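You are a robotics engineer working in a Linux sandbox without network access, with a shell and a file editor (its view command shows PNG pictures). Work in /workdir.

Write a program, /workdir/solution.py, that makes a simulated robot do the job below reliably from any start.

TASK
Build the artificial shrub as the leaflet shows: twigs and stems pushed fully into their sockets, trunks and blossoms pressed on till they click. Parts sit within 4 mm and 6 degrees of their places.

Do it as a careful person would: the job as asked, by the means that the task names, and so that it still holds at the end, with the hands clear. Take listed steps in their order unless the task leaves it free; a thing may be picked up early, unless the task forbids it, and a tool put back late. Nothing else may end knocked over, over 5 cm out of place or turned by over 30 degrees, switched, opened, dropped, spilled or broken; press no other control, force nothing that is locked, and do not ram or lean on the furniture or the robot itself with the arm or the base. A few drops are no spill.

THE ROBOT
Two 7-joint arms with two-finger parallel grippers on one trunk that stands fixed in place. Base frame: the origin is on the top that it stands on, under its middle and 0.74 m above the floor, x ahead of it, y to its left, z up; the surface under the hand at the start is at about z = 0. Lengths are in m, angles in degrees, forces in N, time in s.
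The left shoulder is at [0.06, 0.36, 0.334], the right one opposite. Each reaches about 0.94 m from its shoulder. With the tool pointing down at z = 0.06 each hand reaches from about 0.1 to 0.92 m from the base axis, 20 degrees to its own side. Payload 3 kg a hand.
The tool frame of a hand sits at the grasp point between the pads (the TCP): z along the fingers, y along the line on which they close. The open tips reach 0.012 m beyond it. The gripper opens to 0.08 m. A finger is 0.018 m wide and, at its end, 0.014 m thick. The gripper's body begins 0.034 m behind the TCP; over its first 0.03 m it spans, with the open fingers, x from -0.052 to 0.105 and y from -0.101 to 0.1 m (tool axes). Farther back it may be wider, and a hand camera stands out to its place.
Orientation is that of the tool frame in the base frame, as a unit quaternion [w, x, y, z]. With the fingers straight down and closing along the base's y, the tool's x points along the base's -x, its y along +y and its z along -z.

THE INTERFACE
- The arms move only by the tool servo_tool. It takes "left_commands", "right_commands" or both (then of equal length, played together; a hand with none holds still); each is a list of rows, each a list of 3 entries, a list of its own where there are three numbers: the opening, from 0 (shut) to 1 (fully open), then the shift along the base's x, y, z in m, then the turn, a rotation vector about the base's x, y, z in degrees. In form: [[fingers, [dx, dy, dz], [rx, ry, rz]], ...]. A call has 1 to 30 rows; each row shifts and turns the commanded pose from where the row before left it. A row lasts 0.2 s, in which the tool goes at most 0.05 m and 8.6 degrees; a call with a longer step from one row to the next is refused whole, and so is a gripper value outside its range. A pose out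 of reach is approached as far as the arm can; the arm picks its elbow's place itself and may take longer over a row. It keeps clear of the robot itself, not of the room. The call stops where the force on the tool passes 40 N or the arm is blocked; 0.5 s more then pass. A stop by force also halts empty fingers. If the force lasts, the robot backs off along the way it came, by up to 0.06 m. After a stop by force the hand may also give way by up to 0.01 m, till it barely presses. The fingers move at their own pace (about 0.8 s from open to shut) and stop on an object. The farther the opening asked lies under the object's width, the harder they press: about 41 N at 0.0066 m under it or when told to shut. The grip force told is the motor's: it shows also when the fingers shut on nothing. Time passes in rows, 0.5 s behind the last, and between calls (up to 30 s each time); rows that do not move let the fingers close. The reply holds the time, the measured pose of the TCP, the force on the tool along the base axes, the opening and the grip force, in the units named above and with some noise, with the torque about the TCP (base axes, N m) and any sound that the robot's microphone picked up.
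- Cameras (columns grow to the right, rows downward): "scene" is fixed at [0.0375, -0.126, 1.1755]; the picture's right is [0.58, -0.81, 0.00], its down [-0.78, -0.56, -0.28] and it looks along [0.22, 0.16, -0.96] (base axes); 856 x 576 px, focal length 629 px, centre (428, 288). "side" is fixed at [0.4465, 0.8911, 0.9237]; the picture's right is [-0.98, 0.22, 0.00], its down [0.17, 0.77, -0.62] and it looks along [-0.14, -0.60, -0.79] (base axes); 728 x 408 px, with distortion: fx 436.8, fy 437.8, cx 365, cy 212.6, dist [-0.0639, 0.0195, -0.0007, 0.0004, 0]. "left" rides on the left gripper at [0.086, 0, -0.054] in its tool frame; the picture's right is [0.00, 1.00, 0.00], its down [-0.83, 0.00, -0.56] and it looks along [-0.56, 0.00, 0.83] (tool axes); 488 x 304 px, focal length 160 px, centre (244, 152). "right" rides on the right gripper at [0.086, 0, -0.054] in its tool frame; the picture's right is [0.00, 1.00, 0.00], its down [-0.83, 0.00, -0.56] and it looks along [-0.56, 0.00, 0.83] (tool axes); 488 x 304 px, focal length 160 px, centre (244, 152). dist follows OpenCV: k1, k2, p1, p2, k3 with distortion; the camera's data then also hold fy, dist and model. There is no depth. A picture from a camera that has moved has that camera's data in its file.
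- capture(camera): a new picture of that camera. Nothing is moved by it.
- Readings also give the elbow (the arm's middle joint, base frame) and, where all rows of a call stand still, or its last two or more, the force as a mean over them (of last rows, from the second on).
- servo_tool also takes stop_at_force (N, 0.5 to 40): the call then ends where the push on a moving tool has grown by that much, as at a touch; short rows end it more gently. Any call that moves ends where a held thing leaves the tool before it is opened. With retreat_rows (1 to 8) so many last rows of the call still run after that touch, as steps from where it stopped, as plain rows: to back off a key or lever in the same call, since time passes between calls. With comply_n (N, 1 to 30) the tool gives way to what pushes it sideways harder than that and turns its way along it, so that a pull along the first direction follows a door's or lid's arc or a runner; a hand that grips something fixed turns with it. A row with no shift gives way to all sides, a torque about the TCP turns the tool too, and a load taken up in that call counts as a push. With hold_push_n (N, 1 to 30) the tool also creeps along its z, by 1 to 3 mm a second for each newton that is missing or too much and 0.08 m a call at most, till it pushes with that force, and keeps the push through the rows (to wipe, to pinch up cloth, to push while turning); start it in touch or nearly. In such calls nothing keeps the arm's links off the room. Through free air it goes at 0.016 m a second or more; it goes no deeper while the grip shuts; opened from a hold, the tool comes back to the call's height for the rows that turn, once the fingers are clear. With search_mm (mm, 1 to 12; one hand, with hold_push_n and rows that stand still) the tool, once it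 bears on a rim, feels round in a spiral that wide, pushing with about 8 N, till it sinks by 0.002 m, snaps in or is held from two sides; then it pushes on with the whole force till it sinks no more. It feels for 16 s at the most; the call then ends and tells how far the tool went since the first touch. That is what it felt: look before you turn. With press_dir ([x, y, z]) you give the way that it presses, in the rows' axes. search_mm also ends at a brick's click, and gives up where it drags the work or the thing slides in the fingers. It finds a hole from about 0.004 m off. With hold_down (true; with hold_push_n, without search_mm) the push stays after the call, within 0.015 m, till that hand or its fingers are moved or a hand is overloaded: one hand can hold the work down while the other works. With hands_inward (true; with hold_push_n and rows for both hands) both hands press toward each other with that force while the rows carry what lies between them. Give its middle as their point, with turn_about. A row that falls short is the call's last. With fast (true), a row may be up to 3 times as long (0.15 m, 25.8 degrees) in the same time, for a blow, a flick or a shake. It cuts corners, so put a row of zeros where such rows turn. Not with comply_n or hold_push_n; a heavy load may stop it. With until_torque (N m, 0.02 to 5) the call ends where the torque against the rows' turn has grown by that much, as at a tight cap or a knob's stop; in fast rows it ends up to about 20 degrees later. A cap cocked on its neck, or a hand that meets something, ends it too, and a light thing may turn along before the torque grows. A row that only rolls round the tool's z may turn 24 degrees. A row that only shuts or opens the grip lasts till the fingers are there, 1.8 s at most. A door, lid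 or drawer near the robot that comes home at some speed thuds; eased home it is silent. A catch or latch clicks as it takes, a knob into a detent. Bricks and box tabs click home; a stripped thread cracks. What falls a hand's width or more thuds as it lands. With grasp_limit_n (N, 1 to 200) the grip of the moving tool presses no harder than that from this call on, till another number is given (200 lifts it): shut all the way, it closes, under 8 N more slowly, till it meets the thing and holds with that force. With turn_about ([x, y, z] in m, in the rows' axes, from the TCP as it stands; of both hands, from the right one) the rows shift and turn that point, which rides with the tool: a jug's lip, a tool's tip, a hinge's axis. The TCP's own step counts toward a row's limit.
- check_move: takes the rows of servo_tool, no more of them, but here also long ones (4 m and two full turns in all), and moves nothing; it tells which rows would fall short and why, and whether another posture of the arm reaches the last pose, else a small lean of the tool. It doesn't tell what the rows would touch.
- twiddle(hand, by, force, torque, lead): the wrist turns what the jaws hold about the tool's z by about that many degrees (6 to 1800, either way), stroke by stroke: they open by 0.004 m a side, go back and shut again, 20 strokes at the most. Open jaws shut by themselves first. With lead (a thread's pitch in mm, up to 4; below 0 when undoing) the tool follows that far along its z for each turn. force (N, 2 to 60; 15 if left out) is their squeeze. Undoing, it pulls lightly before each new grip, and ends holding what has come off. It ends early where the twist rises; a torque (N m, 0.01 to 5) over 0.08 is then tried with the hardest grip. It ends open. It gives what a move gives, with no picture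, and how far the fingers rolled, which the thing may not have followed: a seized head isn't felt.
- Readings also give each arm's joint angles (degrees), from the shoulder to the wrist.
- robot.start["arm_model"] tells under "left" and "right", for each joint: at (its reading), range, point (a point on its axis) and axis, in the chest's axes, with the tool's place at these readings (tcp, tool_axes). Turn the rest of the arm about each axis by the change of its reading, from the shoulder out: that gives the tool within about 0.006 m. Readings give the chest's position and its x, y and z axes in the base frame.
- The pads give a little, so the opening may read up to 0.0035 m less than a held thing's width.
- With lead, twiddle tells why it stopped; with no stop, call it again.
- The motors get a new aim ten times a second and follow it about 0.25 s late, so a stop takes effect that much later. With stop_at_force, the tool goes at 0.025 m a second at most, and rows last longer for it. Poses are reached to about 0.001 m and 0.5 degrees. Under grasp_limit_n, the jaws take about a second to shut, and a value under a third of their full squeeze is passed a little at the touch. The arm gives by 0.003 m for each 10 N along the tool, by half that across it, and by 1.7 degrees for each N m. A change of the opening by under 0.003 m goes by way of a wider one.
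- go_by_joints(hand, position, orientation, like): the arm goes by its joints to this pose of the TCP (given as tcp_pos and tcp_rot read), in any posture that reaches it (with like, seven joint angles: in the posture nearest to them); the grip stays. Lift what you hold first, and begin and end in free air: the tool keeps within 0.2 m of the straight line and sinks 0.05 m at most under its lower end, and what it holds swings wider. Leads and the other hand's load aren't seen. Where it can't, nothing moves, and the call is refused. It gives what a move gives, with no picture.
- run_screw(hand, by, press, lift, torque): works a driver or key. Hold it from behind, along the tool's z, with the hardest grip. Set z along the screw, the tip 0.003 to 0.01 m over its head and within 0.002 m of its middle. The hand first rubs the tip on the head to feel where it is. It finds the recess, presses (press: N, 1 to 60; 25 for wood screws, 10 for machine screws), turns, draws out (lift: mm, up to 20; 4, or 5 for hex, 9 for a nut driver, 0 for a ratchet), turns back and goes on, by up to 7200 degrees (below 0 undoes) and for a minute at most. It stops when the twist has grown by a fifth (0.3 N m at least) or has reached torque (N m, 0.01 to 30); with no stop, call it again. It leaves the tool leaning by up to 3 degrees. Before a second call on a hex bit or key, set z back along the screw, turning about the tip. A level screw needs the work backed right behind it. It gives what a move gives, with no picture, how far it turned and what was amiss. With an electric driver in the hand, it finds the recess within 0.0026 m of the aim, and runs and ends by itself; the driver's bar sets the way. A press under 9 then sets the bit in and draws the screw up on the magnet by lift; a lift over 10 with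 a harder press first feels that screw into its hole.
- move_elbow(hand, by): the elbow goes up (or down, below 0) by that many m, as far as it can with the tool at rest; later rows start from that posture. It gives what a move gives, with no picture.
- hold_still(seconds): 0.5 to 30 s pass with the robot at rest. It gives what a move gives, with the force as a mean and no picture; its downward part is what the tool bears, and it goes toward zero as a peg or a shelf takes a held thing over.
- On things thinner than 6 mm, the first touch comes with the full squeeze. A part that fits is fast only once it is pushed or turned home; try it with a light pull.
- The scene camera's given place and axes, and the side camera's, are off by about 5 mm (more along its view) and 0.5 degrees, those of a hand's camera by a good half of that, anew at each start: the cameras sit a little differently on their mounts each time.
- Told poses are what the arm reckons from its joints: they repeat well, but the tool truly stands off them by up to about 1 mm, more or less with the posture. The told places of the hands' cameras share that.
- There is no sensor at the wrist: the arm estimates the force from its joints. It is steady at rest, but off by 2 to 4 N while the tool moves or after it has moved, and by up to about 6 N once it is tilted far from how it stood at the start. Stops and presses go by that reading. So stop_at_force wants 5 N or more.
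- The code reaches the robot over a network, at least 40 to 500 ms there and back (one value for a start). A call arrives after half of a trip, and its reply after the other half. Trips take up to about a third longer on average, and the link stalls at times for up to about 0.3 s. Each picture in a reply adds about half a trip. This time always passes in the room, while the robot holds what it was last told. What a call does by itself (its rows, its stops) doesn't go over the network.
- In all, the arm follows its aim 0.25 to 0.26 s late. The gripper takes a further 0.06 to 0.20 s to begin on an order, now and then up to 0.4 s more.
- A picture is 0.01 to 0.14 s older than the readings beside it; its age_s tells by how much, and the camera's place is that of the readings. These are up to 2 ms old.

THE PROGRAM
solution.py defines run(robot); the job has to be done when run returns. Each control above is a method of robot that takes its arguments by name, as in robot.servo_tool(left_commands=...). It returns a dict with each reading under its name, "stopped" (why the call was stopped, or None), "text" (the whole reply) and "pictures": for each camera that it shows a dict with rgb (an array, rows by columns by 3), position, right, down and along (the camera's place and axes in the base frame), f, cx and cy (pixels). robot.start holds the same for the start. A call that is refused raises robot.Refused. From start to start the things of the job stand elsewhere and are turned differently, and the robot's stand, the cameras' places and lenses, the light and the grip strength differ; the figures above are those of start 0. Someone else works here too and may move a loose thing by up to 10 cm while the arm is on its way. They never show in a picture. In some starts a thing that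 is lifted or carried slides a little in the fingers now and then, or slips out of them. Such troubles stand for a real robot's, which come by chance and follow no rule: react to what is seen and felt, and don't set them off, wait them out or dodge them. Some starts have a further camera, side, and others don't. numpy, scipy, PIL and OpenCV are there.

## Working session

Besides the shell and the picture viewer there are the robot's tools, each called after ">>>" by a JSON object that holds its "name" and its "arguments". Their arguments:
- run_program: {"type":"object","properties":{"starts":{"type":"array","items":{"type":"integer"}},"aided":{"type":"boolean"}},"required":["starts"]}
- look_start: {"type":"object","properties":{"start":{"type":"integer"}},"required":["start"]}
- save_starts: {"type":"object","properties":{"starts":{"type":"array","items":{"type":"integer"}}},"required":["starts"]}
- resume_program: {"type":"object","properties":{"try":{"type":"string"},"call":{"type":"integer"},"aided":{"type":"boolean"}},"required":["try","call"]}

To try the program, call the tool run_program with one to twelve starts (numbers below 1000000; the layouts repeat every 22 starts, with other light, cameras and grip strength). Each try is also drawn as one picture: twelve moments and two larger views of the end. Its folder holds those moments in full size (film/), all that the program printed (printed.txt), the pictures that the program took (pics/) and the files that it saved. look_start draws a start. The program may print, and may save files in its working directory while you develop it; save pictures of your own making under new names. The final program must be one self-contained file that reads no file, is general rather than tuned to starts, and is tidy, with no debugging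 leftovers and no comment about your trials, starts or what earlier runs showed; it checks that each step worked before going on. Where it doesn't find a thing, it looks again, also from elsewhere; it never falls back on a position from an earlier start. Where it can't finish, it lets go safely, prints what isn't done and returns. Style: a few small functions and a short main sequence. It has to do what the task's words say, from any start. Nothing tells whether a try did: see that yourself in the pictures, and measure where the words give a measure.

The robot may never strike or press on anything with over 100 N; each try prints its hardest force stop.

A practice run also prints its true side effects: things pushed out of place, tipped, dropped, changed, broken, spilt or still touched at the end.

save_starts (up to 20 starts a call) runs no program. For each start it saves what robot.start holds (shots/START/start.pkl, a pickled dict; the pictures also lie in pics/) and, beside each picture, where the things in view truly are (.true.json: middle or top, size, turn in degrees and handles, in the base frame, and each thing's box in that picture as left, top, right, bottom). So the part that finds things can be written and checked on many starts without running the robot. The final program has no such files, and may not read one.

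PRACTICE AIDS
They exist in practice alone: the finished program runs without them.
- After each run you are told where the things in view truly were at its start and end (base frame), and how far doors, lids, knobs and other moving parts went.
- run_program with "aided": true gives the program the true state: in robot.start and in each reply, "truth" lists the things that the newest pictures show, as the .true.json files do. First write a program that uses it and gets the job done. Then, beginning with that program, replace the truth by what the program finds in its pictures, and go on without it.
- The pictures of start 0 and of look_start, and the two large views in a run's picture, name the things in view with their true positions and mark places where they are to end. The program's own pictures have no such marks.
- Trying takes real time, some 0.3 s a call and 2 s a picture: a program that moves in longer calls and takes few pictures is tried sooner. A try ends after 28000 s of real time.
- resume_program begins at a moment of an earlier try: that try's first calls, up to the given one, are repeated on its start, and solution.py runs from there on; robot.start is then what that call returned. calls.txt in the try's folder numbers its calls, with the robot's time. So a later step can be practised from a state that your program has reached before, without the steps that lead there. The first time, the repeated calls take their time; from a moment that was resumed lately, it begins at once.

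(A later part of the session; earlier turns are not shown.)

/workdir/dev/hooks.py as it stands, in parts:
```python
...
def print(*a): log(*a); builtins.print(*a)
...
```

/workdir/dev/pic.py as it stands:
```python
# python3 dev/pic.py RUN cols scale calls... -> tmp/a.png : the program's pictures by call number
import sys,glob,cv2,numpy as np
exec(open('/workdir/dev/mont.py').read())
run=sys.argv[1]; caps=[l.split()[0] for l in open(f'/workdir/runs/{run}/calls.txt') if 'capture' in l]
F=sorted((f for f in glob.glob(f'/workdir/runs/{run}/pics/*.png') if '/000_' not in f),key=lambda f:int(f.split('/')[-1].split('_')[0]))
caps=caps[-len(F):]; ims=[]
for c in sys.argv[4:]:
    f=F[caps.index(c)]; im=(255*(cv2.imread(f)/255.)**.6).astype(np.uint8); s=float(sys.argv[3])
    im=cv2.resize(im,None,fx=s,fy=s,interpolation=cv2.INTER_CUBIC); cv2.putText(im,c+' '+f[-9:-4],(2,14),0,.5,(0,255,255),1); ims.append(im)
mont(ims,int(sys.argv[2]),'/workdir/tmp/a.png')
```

```bash
cd /workdir; for s in 1 5 10 19; do grep -h "TRIAL\|SET \|TROUBLE" runs/052_start$s/log.txt | python3 -c "
import sys,re
for l in sys.stdin:
    if 'TRIAL' in l: t=l.split('TRIAL')[1].strip()
    elif 'SET' in l: print(t,'|',re.sub(r'stem err \[.*?\] tilt \d+/','',l.split('SET')[1].strip()))
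    else: print('     ',l.strip())
"; done | sort | cut -c1-120
```

```text
      138 #68 TROUBLE the stem is not where it was
      225 #171 TROUBLE the stem is not where it was
      374 #226 TROUBLE the stem is not where it was
      526 #389 TROUBLE the stem is not where it was
      669 #489 TROUBLE the stem is not where it was
      91 #49 TROUBLE the stem is not where it was
15 0 heading 0 | lag [-0.3 -0.5 -1.8] spring [-0.1  0.  -0.1] | 0 | 0 | 0
15 0 heading 0 | lag [-0.4  0.3 -2. ] spring [0.4 0.3 0.1] | 1 | 0 | 0
15 0 heading 0 | lag [-0.8 -0.5 -1.5] spring [-0.5 -0.3 -1.1] | 0 | 0 | 0
15 0 heading 0 | lag [-1.  -0.3 -1.9] spring [-0.1  0.1  0. ] | 0 | 0 | 0
15 0 heading 0 | lag [0. 0. 0.] spring [-0.1  0.  -0.1] | 1 | 0 | 0
15 0 heading 30 | lag [0. 0. 0.] spring [0. 0. 0.] | 1 | 0 | 0
15 0 heading 45 | lag [-0.1 -0.5 -1.5] spring [0.1 0.2 0.1] | 2 | 9 | 72
15 0 heading 45 | lag [-0.3 -0.2 -1.6] spring [-0.2 -0.6 -1.7] | 0 | 7 | 72
15 0 heading 45 | lag [-0.4  0.  -1.6] spring [-0.1  0.  -1.7] | 0 | 6 | 72
15 0 heading 45 | lag [-0.4 -0.4 -2.3] spring [ 0.1 -0.1  0. ] | 1 | 0 | 0
15 0 heading 45 | lag [-0.9  0.2 -1.9] spring [0.1 0.1 0. ] | 0 | 0 | 0
15 0 heading 45 | lag [-0.9 -0.3 -1.8] spring [0.1 0.1 0. ] | 1 | 0 | 0
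15 0 heading 45 | lag [0. 0. 0.] spring [-0.1  0.1  0. ] | 1 | 0 | 0
15 0 heading 60 | lag [-0.2  0.2 -1. ] spring [-0.2  0.1 -1.3] | 0 | 0 | 0
15 0 heading 60 | lag [-0.2  0.5 -2.3] spring [-0.1  0.   0. ] | 0 | 0 | 0
15 0 heading 60 | lag [-0.5  0.1 -1.6] spring [ 0.  -0.1  0. ] | 0 | 0 | 0
15 0 heading 60 | lag [-0.5  0.2 -1.3] spring [-0.1  0.1 -1. ] | 1 | 0 | 0
15 0 heading 60 | lag [0. 0. 0.] spring [ 0.   0.  -0.1] | 0 | 0 | 0
15 0 heading 75 | lag [-0.7  0.1 -1.9] spring [-0.6  0.8 -2.3] | 0 | 0 | 0
15 0 heading 75 | lag [-0.7  0.2 -2.3] spring [0.  0.1 0. ] | 0 | 0 | 0
15 0 heading 75 | lag [-0.8  0.4 -1.7] spring [ 0.1 -0.2  0. ] | 0 | 0 | 0
15 0 heading 75 | lag [0. 0. 0.] spring [-0.1  0.1  0. ] | 1 | 0 | 0
15 0 heading 90 | lag [-0.4  0.4 -1.6] spring [-0.3 -0.2 -1.5] | 1 | 0 | 0
15 1 heading 0 | lag [-0.3  0.4 -1.9] spring [ 0.   0.1 -0.1] | 1 | 0 | 0
15 1 heading 0 | lag [-0.6 -0.4 -1.5] spring [ 0.   0.  -0.1] | 1 | 0 | 0
15 1 heading 0 | lag [-0.8  0.1 -1.7] spring [ 0.   0.1 -0.1] | 0 | 0 | 0
15 1 heading 0 | lag [-0.8 -0.4 -2.5] spring [-0.1  0.  -0.1] | 0 | 0 | 0
15 1 heading 15 | lag [-0.1  0.6 -2.2] spring [0.  0.1 0. ] | 1 | 0 | 0
15 1 heading 15 | lag [-0.4  0.4 -1.5] spring [ 0.   0.  -0.1] | 0 | 0 | 0
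15 1 heading 15 | lag [-0.5 -0.2 -1.4] spring [0. 0. 0.] | 0 | 0 | 0
15 1 heading 15 | lag [-0.5 -0.3 -2. ] spring [-0.1  0.   0. ] | 0 | 0 | 0
15 1 heading 15 | lag [-0.6  0.1 -1.9] spring [-0.1  0.  -0.1] | 0 | 0 | 0
15 1 heading 15 | lag [-0.6 -0.3 -1.9] spring [-0.1  0.1 -0.1] | 1 | 0 | 0
15 1 heading 15 | lag [-0.9 -0.4 -1.9] spring [0. 0. 0.] | 0 | 0 | 0
15 1 heading 45 | lag [-0.7 -0.1 -1.8] spring [0. 0. 0.] | 0 | 0 | 0
15 1 heading 45 | lag [0. 0. 0.] spring [ 0.   0.  -0.1] | 1 | 0 | 0
15 1 heading 45 | lag [0. 0. 0.] spring [ 0.  -0.1  0. ] | 0 | 0 | 0
15 1 heading 45 | lag [0. 0. 0.] spring [0. 0. 0.] | 0 | 0 | 0
15 1 heading 60 | lag [ 0.1  0.2 -1.4] spring [-0.1  0.  -0.1] | 0 | 0 | 0
15 1 heading 60 | lag [-0.2 -0.1 -1.2] spring [ 0.   0.1 -0.1] | 1 | 0 | 0
15 1 heading 60 | lag [-0.4  0.2 -1.4] spring [-0.1  0.  -0.1] | 0 | 0 | 0
15 1 heading 60 | lag [-0.4  0.4 -1.5] spring [0. 0. 0.] | 0 | 0 | 0
15 1 heading 60 | lag [0. 0. 0.] spring [0. 0. 0.] | 1 | 0 | 0
15 1 heading 90 | lag [0. 0. 0.] spring [ 0.   0.  -0.1] | 1 | 0 | 0
15 1 heading 90 | lag [0. 0. 0.] spring [0.  0.1 0. ] | 1 | 0 | 0
30 0 heading 0 | lag [0. 0. 0.] spring [-0.1  0.1  0. ] | 0 | 0 | 0
30 0 heading 15 | lag [-0.3 -0.3 -2.1] spring [0.  0.1 0. ] | 0 | 0 | 0
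30 0 heading 15 | lag [-0.4  0.4 -2.3] spring [0. 0. 0.] | 0 | 0 | 0
30 0 heading 15 | lag [-0.4 -0.4 -2.4] spring [0.1 0.2 0. ] | 0 | 0 | 0
30 0 heading 15 | lag [-0.6 -0.1 -2.4] spring [0.1 0.2 0. ] | 0 | 0 | 0
30 0 heading 15 | lag [-0.8 -0.1 -2.7] spring [ 0.   0.  -0.1] | 0 | 0 | 0
30 0 heading 30 | lag [0. 0. 0.] spring [0. 0. 0.] | 1 | 0 | 0
30 0 heading 45 | lag [-0.3  0.2 -1.9] spring [ 0.2  0.  -2.1] | 0 | 0 | 0
30 0 heading 45 | lag [-0.3 -0.2 -1.1] spring [-0.3 -0.5 -1.3] | 2 | 1 | 0
30 0 heading 45 | lag [-0.4 -0.3 -2.4] spring [ 0.1 -0.1  0. ] | 0 | 0 | 0
30 0 heading 45 | lag [-0.6 -0.3 -1.6] spring [-0.1  0.   0. ] | 1 | 0 | 0
30 0 heading 45 | lag [0. 0. 0.] spring [ 0.   0.  -0.1] | 1 | 0 | 0
30 0 heading 45 | lag [0. 0. 0.] spring [-0.1  0.  -0.1] | 0 | 0 | 0
30 0 heading 60 | lag [ 0.1 -0.1 -1.8] spring [ 0.   0.  -0.1] | 0 | 0 | 0
30 0 heading 60 | lag [-0.  -0.1 -1. ] spring [ 0.1  0.  -1. ] | 0 | 0 | 0
30 0 heading 60 | lag [-0.1 -0.2 -1. ] spring [ 0.1  0.  -1.1] | 0 | 0 | 0
30 0 heading 60 | lag [-0.3 -0.5 -1.7] spring [0.1 0.  0. ] | 0 | 0 | 0
30 0 heading 60 | lag [-0.7  0.4 -2.1] spring [ 0.2 -0.1  0. ] | 1 | 0 | 0
30 0 heading 60 | lag [0. 0. 0.] spring [ 0.  -0.1  0. ] | 1 | 0 | 0
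30 0 heading 75 | lag [-0.6  0.1 -1.8] spring [0.3 0.1 0. ] | 1 | 0 | 0
30 0 heading 75 | lag [-0.6  0.3 -2.2] spring [0.3 0.  0. ] | 0 | 0 | 0
30 0 heading 75 | lag [0. 0. 0.] spring [-0.1  0.1 -0.1] | 1 | 0 | 0
30 0 heading 90 | lag [-0.4 -0.3 -2.2] spring [-0.1 -0.1 -0.1] | 1 | 0 | 0
30 1 heading 15 | lag [-0.2 -0.2 -1.9] spring [ 0.   0.  -0.1] | 0 | 0 | 0
30 1 heading 15 | lag [-0.5  0.2 -1.1] spring [ 0.  -0.1 -0.1] | 0 | 0 | 0
30 1 heading 15 | lag [-0.5  0.3 -2. ] spring [0. 0. 0.] | 0 | 0 | 0
30 1 heading 15 | lag [-0.5  0.3 -2.2] spring [ 0.   0.  -0.1] | 0 | 0 | 0
30 1 heading 15 | lag [-0.5 -0.4 -1.9] spring [ 0.  -0.1 -0.1] | 0 | 0 | 0
30 1 heading 15 | lag [-0.6 -0.1 -2.6] spring [0. 0. 0.] | 0 | 0 | 0
30 1 heading 15 | lag [-0.9  0.1 -2. ] spring [-0.1  0.   0. ] | 0 | 0 | 0
30 1 heading 30 | lag [-0.3  0.  -1.9] spring [ 0.  -0.1 -0.1] | 1 | 0 | 0
30 1 heading 45 | lag [-0.  -0.1 -1.4] spring [ 0.   0.  -0.2] | 0 | 0 | 0
30 1 heading 45 | lag [-0.1  0.2 -2.9] spring [-0.1  0.1 -0.1] | 0 | 0 | 0
30 1 heading 45 | lag [0. 0. 0.] spring [ 0.   0.  -0.1] | 0 | 0 | 0
30 1 heading 45 | lag [0. 0. 0.] spring [ 0.   0.  -0.1] | 0 | 0 | 0
30 1 heading 45 | lag [0. 0. 0.] spring [0. 0. 0.] | 0 | 0 | 0
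30 1 heading 60 | lag [ 0.   0.  -1.1] spring [-0.1  0.   0. ] | 1 | 0 | 0
30 1 heading 60 | lag [ 0.  -0.1 -1.6] spring [0. 0. 0.] | 0 | 0 | 0
30 1 heading 60 | lag [ 0.3  0.3 -1.3] spring [-0.1  0.  -0.1] | 1 | 0 | 0
30 1 heading 60 | lag [-0.1  0.2 -1.6] spring [-0.1  0.   0. ] | 1 | 0 | 0
30 1 heading 60 | lag [-0.1 -0.  -1.1] spring [ 0.   0.  -0.1] | 0 | 0 | 0
30 1 heading 75 | lag [-0.1  0.3 -1.8] spring [ 0.   0.  -0.1] | 0 | 0 | 0
30 1 heading 75 | lag [-0.5  0.2 -1.5] spring [-0.1  0.1 -0.1] | 1 | 0 | 0
30 1 heading 75 | lag [-0.6  0.2 -1.7] spring [-0.2  0.  -0.1] | 0 | 0 | 0
30 1 heading 75 | lag [-0.8 -0.  -1.8] spring [0. 0. 0.] | 1 | 0 | 0
30 1 heading 90 | lag [-0.3 -0.4 -2.4] spring [0. 0. 0.] | 0 | 0 | 0
30 1 heading 90 | lag [0. 0. 0.] spring [0. 0. 0.] | 1 | 0 | 0
```

```bash
cd /workdir; for s in 1 5 10 19; do echo == $s; grep -v "in hand\|held\|width" runs/052_start$s/log.txt | grep -B5 "TROUBLE" | cut -c1-230; done
```

```text
== 1
 522 #385 SET lag [-0.8  0.4 -1.7] spring [ 0.1 -0.2  0. ] | stem err [-1.2  2.1  0.8] tilt 0/0 | stem err [-0.2  2.1 -0.2] tilt 0/0 | stem err [-0.2  2.1 -0.2] tilt 0/0
 522 #385     settle stem [0.8]
 522 #385        loose stem err [-0.9  2.2 -0.4] tilt 0/0 | 
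 522 #385 PICK stem [0.509 0.22  0.   ] left tilt 15 h 81 cost -0.1 None
 526 #389     settle stem [0.06]
 526 #389 TROUBLE the stem is not where it was
--
 655 #477        loose stem err [ 0.8 -0.6  0.2] tilt 0/0 | 
 660 #481     settle stem [0.84]
 660 #481 TRIAL 15 0 heading 45
 669 #489 SET lag [-0.4  0.  -1.6] spring [-0.1  0.  -1.7] | stem err [ 0.4 -0.3  0.3] tilt 0/0 | stem err [ 2.4 -5.3  0.3] tilt 0/6 | stem err [48.4 -8.3 28.3] tilt 0/72
 669 #489     settle stem [0.]
 669 #489 TROUBLE the stem is not where it was
== 5
== 10
 113 #55     settle stem [0.81]
 113 #55 TRIAL 15 0 heading 45
 120 #58 refused [-62.6  85.1 134.5  39.5 -66.7  66.2  -6. ] [-94.  68. 113.  97. -64.  66. -74.]
 138 #68 SET lag [-0.1 -0.5 -1.5] spring [0.1 0.2 0.1] | stem err [-2.   0.5  0.6] tilt 0/2 | stem err [ 3.  -3.5  1.6] tilt 0/9 | stem err [ 20.  -33.5  28.6] tilt 0/72
 138 #68     settle stem [0.04]
 138 #68 TROUBLE the stem is not where it was
--
 366 #221 SET lag [-0.5 -0.3 -2. ] spring [-0.1  0.   0. ] | stem err [0.5 0.8 0.5] tilt 0/0 | stem err [0.5 0.8 0.5] tilt 0/0 | stem err [0.5 0.8 0.5] tilt 0/0
 366 #221     settle stem [0.82]
 366 #221        loose stem err [ 0.7 -0.6 -0.4] tilt 0/0 | 
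 366 #221 PICK stem [0.57  0.017 0.   ] left tilt 30 h 81 cost 0.2 None
 374 #226     settle stem [0.02]
 374 #226 TROUBLE the stem is not where it was
== 19
  45 #42     settle lower [0.73 0.18]
  45 #42 calibrated 0.76 [ 85.8  -3.2 -55.6] [ 89.8  -3.4 -61. ]
  45 #42 slot 91.1535218359582
  45 #42 PICK stem [ 0.093 -0.149  0.   ] left tilt 15 h 81 cost 0.1 None
  91 #49     settle stem [0.]
  91 #49 TROUBLE the stem is not where it was
--
 214 #159        loose stem err [ 1.4 -0.5  0.1] tilt 0/0 | 
 218 #163     settle stem [0.81]
 218 #163 TRIAL 15 0 heading 45
 225 #171 SET lag [-0.3 -0.2 -1.6] spring [-0.2 -0.6 -1.7] | stem err [ 1.2 -0.9  0.1] tilt 0/0 | stem err [6.2 1.1 0.1] tilt 0/7 | stem err [-24.8  50.1  28.1] tilt 0/72
 225 #171     settle stem [0.]
 225 #171 TROUBLE the stem is not where it was
```

```bash
cd /workdir; sed -n 383,389p runs/052_start1/calls.txt | tr '\n' ';'; echo; sed -n 220,226p runs/052_start10/calls.txt | tr '\n' ';'; echo; sed -n 42,49p runs/052_start19/calls.txt | tr '\n' ';'; python3 dev/pic.py 052_start1 2 1.2 385 389; cp tmp/a.png tmp/b.png; python3 dev/pic.py 052_start10 2 1.2 221 226; python3 -c "
import cv2,numpy as np; cv2.imwrite('tmp/a.png',np.vstack([cv2.imread('tmp/b.png'),cv2.imread('tmp/a.png')]))"; cat > dev/peek2.py <<'E'
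def run(robot):
    s=robot.start
    for a in ('left','right'): print(a,s[a+'_joint angles'],s[a+'_tcp_pos'])
E
cp dev/peek2.py solution.py
```

```text
383 520.0 s capture;384 521.8 s servo_tool;385 522.1 s capture;386 523.4 s servo_tool;387 524.6 s go_by_joints;388 526.3 s go_by_joints;389 526.6 s capture;
220 365.7 s servo_tool;221 366.0 s capture;222 367.3 s servo_tool;223 369.7 s go_by_joints;224 371.4 s go_by_joints;225 373.5 s go_by_joints;226 373.8 s capture;
42 44.6 s capture;43 77.8 s go_by_joints;44 80.0 s go_by_joints;45 82.5 s servo_tool;46 85.7 s go_by_joints;47 88.6 s go_by_joints;48 90.8 s go_by_joints;49 90.8 s capture;
```

View /workdir/tmp/a.png

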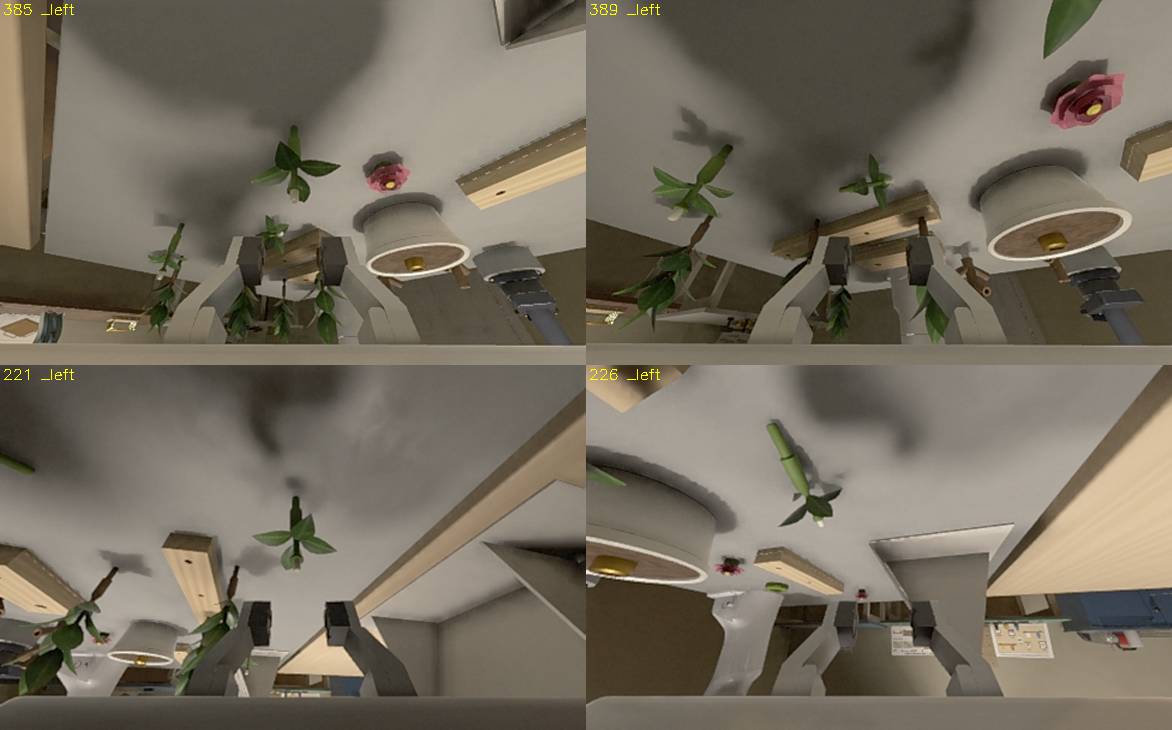

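```bash
cd /workdir; cat > dev/peek2.py <<'E'
def run(robot):
    s=robot.start
    for a in ('left',): print(a,s[a+'_joint angles'],s[a+'_tcp_pos'],s[a+'_tcp_rot'])
    for t in robot.capture(camera='scene')['truth']:
        if 'flower' in t['name']: print(t['name'],t['centre'],t['tilt'])
E
cp dev/peek2.py solution.py
```

```text
(no output)
```

>>> {"name": "resume_program", "arguments": {"try": "052_start10", "call": 222, "aided": true}}

```text
start 10: the program ran to its end; ended at 372 s after 1 calls; force stops 0; side effects: none; picture: runs/053_start10/film.png
truly, at the start (base frame, m): green moss ring middle [0.208, -0.268, 0.008], turned 175.0 degrees; leafy twig middle [0.34, 0.342, 0.076], turned -133.0 degrees; leafy twig middle [0.517, 0.391, 0.076], turned 105.0 degrees; leafy twig middle [0.473, 0.24, 0.086], turned -41.0 degrees; leafy twig middle [0.479, 0.148, 0.086], turned -41.0 degrees; flower stem middle [0.238, -0.361, 0.045], turned -178.0 degrees; flower stem middle [0.497, -0.008, 0.045], turned -104.0 degrees; flower stem middle [0.129, -0.129, 0.045], turned -110.0 degrees; long lower trunk middle [0.179, 0.127, 0.053], turned -79.0 degrees; short upper trunk middle [0.137, 0.235, 0.04], turned 14.0 degrees; pink camellia blossom middle [0.255, -0.099, 0.015], turned 110.0 degrees; pink camellia blossom middle [0.177, -0.023, 0.015], turned -69.0 degrees; pink camellia blossom middle [0.406, -0.379, 0.015], turned -149.0 degrees; leaflet middle [0.614, -0.304, 0.133], turned -91.0 degrees; twig block middle [0.47, 0.286, 0.013], turned -86.0 degrees; stem block middle [0.36, -0.19, 0.013], turned -90.0 degrees
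truly, at the end (base frame, m): green moss ring middle [0.208, -0.268, 0.008], turned 175.0 degrees; leafy twig middle [0.34, 0.342, 0.076], turned -133.0 degrees; leafy twig middle [0.517, 0.391, 0.076], turned 105.0 degrees; leafy twig middle [0.473, 0.24, 0.086], turned -41.0 degrees; leafy twig middle [0.479, 0.148, 0.086], turned -41.0 degrees; flower stem middle [0.314, 0.565, 0.017], turned 175.0 degrees; flower stem middle [0.57, 0.02, 0.045], turned -29.0 degrees; flower stem middle [0.535, 0.584, 0.017], turned 54.0 degrees; long lower trunk middle [0.179, 0.127, 0.053], turned -79.0 degrees; short upper trunk middle [0.137, 0.235, 0.04], turned 14.0 degrees; pink camellia blossom middle [0.255, -0.099, 0.015], turned 110.0 degrees; pink camellia blossom middle [0.177, -0.023, 0.015], turned -69.0 degrees; pink camellia blossom middle [0.406, -0.379, 0.015], turned -149.0 degrees; twig block middle [0.47, 0.286, 0.013], turned -86.0 degrees; leaflet middle [0.896, 0.4, 0.133], turned 90.0 degrees
left [-29.0, 17.7, 6.2, 127.5, 21.3, 39.0, -115.5] [0.5663, 0.5439, 0.1333] [0.106, 0.606, 0.784, -0.08]
flower stem [0.314, 0.565, 0.017] 72
flower stem [0.57, 0.02, 0.045] 0
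flower stem [0.535, 0.584, 0.017] 72
```

>>> {"name": "resume_program", "arguments": {"try": "052_start10", "call": 223, "aided": true}}

```text
start 10: the program ran to its end; ended at 374 s after 1 calls; force stops 0; side effects: none; picture: runs/054_start10/film.png
truly, at the start (base frame, m): green moss ring middle [0.208, -0.268, 0.008], turned 175.0 degrees; leafy twig middle [0.34, 0.342, 0.076], turned -133.0 degrees; leafy twig middle [0.517, 0.391, 0.076], turned 105.0 degrees; leafy twig middle [0.473, 0.24, 0.086], turned -41.0 degrees; leafy twig middle [0.479, 0.148, 0.086], turned -41.0 degrees; flower stem middle [0.238, -0.361, 0.045], turned -178.0 degrees; flower stem middle [0.497, -0.008, 0.045], turned -104.0 degrees; flower stem middle [0.129, -0.129, 0.045], turned -110.0 degrees; long lower trunk middle [0.179, 0.127, 0.053], turned -79.0 degrees; short upper trunk middle [0.137, 0.235, 0.04], turned 14.0 degrees; pink camellia blossom middle [0.255, -0.099, 0.015], turned 110.0 degrees; pink camellia blossom middle [0.177, -0.023, 0.015], turned -69.0 degrees; pink camellia blossom middle [0.406, -0.379, 0.015], turned -149.0 degrees; leaflet middle [0.614, -0.304, 0.133], turned -91.0 degrees; twig block middle [0.47, 0.286, 0.013], turned -86.0 degrees; stem block middle [0.36, -0.19, 0.013], turned -90.0 degrees
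truly, at the end (base frame, m): green moss ring middle [0.208, -0.268, 0.008], turned 175.0 degrees; leafy twig middle [0.34, 0.342, 0.076], turned -133.0 degrees; leafy twig middle [0.517, 0.391, 0.076], turned 105.0 degrees; leafy twig middle [0.473, 0.24, 0.086], turned -41.0 degrees; leafy twig middle [0.479, 0.148, 0.086], turned -41.0 degrees; flower stem middle [0.314, 0.565, 0.017], turned 175.0 degrees; flower stem middle [0.57, 0.02, 0.045], turned -29.0 degrees; flower stem middle [0.535, 0.584, 0.017], turned 54.0 degrees; long lower trunk middle [0.179, 0.127, 0.053], turned -79.0 degrees; short upper trunk middle [0.137, 0.235, 0.04], turned 14.0 degrees; pink camellia blossom middle [0.255, -0.099, 0.015], turned 110.0 degrees; pink camellia blossom middle [0.177, -0.023, 0.015], turned -69.0 degrees; pink camellia blossom middle [0.406, -0.379, 0.015], turned -149.0 degrees; twig block middle [0.47, 0.286, 0.013], turned -86.0 degrees; leaflet middle [0.896, 0.4, 0.133], turned 90.0 degrees; weighted white planter middle [0.32, 0.05, 0.04], turned -90.0 degrees
left [-14.8, 9.1, 13.1, 126.1, 29.1, 49.5, -109.9] [0.6014, 0.3251, 0.2173] [0.144, 0.68, 0.704, -0.148]
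flower stem [0.314, 0.565, 0.017] 72
flower stem [0.57, 0.02, 0.045] 0
flower stem [0.535, 0.584, 0.017] 72
```

>>> {"name": "resume_program", "arguments": {"try": "052_start10", "call": 224, "aided": true}}

```text
start 10: the program ran to its end; ended at 376 s after 1 calls; force stops 0; side effects: none; picture: runs/055_start10/film.png
truly, at the start (base frame, m): green moss ring middle [0.208, -0.268, 0.008], turned 175.0 degrees; leafy twig middle [0.34, 0.342, 0.076], turned -133.0 degrees; leafy twig middle [0.517, 0.391, 0.076], turned 105.0 degrees; leafy twig middle [0.473, 0.24, 0.086], turned -41.0 degrees; leafy twig middle [0.479, 0.148, 0.086], turned -41.0 degrees; flower stem middle [0.238, -0.361, 0.045], turned -178.0 degrees; flower stem middle [0.497, -0.008, 0.045], turned -104.0 degrees; flower stem middle [0.129, -0.129, 0.045], turned -110.0 degrees; long lower trunk middle [0.179, 0.127, 0.053], turned -79.0 degrees; short upper trunk middle [0.137, 0.235, 0.04], turned 14.0 degrees; pink camellia blossom middle [0.255, -0.099, 0.015], turned 110.0 degrees; pink camellia blossom middle [0.177, -0.023, 0.015], turned -69.0 degrees; pink camellia blossom middle [0.406, -0.379, 0.015], turned -149.0 degrees; leaflet middle [0.614, -0.304, 0.133], turned -91.0 degrees; twig block middle [0.47, 0.286, 0.013], turned -86.0 degrees; stem block middle [0.36, -0.19, 0.013], turned -90.0 degrees
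truly, at the end (base frame, m): green moss ring middle [0.208, -0.268, 0.008], turned 175.0 degrees; leafy twig middle [0.34, 0.342, 0.076], turned -133.0 degrees; leafy twig middle [0.517, 0.391, 0.076], turned 105.0 degrees; leafy twig middle [0.473, 0.24, 0.086], turned -41.0 degrees; leafy twig middle [0.479, 0.148, 0.086], turned -41.0 degrees; flower stem middle [0.57, 0.02, 0.045], turned -29.0 degrees; flower stem middle [0.535, 0.584, 0.017], turned 54.0 degrees; long lower trunk middle [0.179, 0.127, 0.053], turned -79.0 degrees; short upper trunk middle [0.137, 0.235, 0.04], turned 14.0 degrees; pink camellia blossom middle [0.255, -0.099, 0.015], turned 110.0 degrees; pink camellia blossom middle [0.177, -0.023, 0.015], turned -69.0 degrees; pink camellia blossom middle [0.406, -0.379, 0.015], turned -149.0 degrees; weighted white planter middle [0.32, 0.05, 0.04], turned -90.0 degrees; stem block middle [0.36, -0.19, 0.013], turned -90.0 degrees; leaflet middle [0.614, -0.304, 0.133], turned -91.0 degrees; twig block middle [0.47, 0.286, 0.013], turned -86.0 degrees
left [8.4, 25.3, 26.0, 116.8, 37.3, 40.0, -108.4] [0.5368, -0.0264, 0.1651] [0.165, 0.788, 0.541, -0.244]
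flower stem [0.57, 0.02, 0.045] 0
flower stem [0.535, 0.584, 0.017] 72
```

>>> {"name": "resume_program", "arguments": {"try": "052_start10", "call": 225, "aided": true}}

```text
start 10: the program ran to its end; ended at 378 s after 1 calls; force stops 0; side effects: none; picture: runs/056_start10/film.png
truly, at the start (base frame, m): green moss ring middle [0.208, -0.268, 0.008], turned 175.0 degrees; leafy twig middle [0.34, 0.342, 0.076], turned -133.0 degrees; leafy twig middle [0.517, 0.391, 0.076], turned 105.0 degrees; leafy twig middle [0.473, 0.24, 0.086], turned -41.0 degrees; leafy twig middle [0.479, 0.148, 0.086], turned -41.0 degrees; flower stem middle [0.238, -0.361, 0.045], turned -178.0 degrees; flower stem middle [0.497, -0.008, 0.045], turned -104.0 degrees; flower stem middle [0.129, -0.129, 0.045], turned -110.0 degrees; long lower trunk middle [0.179, 0.127, 0.053], turned -79.0 degrees; short upper trunk middle [0.137, 0.235, 0.04], turned 14.0 degrees; pink camellia blossom middle [0.255, -0.099, 0.015], turned 110.0 degrees; pink camellia blossom middle [0.177, -0.023, 0.015], turned -69.0 degrees; pink camellia blossom middle [0.406, -0.379, 0.015], turned -149.0 degrees; leaflet middle [0.614, -0.304, 0.133], turned -91.0 degrees; twig block middle [0.47, 0.286, 0.013], turned -86.0 degrees; stem block middle [0.36, -0.19, 0.013], turned -90.0 degrees
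truly, at the end (base frame, m): green moss ring middle [0.208, -0.268, 0.008], turned 175.0 degrees; leafy twig middle [0.34, 0.342, 0.076], turned -133.0 degrees; leafy twig middle [0.517, 0.391, 0.076], turned 105.0 degrees; leafy twig middle [0.473, 0.24, 0.086], turned -41.0 degrees; leafy twig middle [0.479, 0.148, 0.086], turned -41.0 degrees; flower stem middle [0.57, 0.02, 0.045], turned -29.0 degrees; flower stem middle [0.535, 0.584, 0.017], turned 54.0 degrees; long lower trunk middle [0.179, 0.127, 0.053], turned -79.0 degrees; short upper trunk middle [0.137, 0.235, 0.04], turned 14.0 degrees; pink camellia blossom middle [0.255, -0.099, 0.015], turned 110.0 degrees; pink camellia blossom middle [0.177, -0.023, 0.015], turned -69.0 degrees; pink camellia blossom middle [0.406, -0.379, 0.015], turned -149.0 degrees; weighted white planter middle [0.32, 0.05, 0.04], turned -90.0 degrees; twig block middle [0.47, 0.286, 0.013], turned -86.0 degrees; stem block middle [0.36, -0.19, 0.013], turned -90.0 degrees; leaflet middle [0.614, -0.304, 0.133], turned -91.0 degrees
left [11.8, 26.9, 15.5, 117.2, 38.7, 37.7, -111.3] [0.5773, 0.0438, 0.1285] [0.158, 0.768, 0.586, -0.205]
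flower stem [0.57, 0.02, 0.045] 0
flower stem [0.535, 0.584, 0.017] 72
```

```bash
cd /workdir && ls && wc -l src/* && cat dev/final.sh dev/b.sh
```

```text
dev
old
pics
runs
shots
solution.py
src
start0
tmp
  130 src/1_geometry.py
  114 src/2_parts.py
  374 src/3_arms.py
  215 src/4_vision.py
  182 src/5_finding.py
  185 src/6_cell.py
  180 src/7_planning.py
  290 src/8_job.py
 1670 total
#!/bin/bash
# final build
cd /workdir; cat src/*.py | grep -v '#dbg$' | sed 's/  #final$//' > solution.py
python3 -c "import ast;ast.parse(open('solution.py').read())"; grep -n 'log(\|check(\|keep(\|#dbg' solution.py | grep -v 'np.log'; wc solution.py
#!/bin/bash
# dev build; optional: run folder and checkpoint number to resume from, then extra files
cd /workdir; cat src/*.py dev/aid.py dev/hooks.py | grep -v '#final$' > solution.py
if [ -n "$1" ] && [ "$1" != - ]; then python3 - "$1" "$2" <<'P'
import sys,zlib,base64,pickle
b=open('/workdir/runs/%s/ck%02d.pkl'%(sys.argv[1],int(sys.argv[2])),'rb').read()
open('/workdir/solution.py','a').write('RESUME=%r\n'%base64.b64encode(zlib.compress(b))); print('resume at call',pickle.loads(b)['calls'])
P
fi
shift; shift; [ -n "$1" ] && cat "$@" >> solution.py
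python3 -c "import ast;ast.parse(open('solution.py').read())"
```

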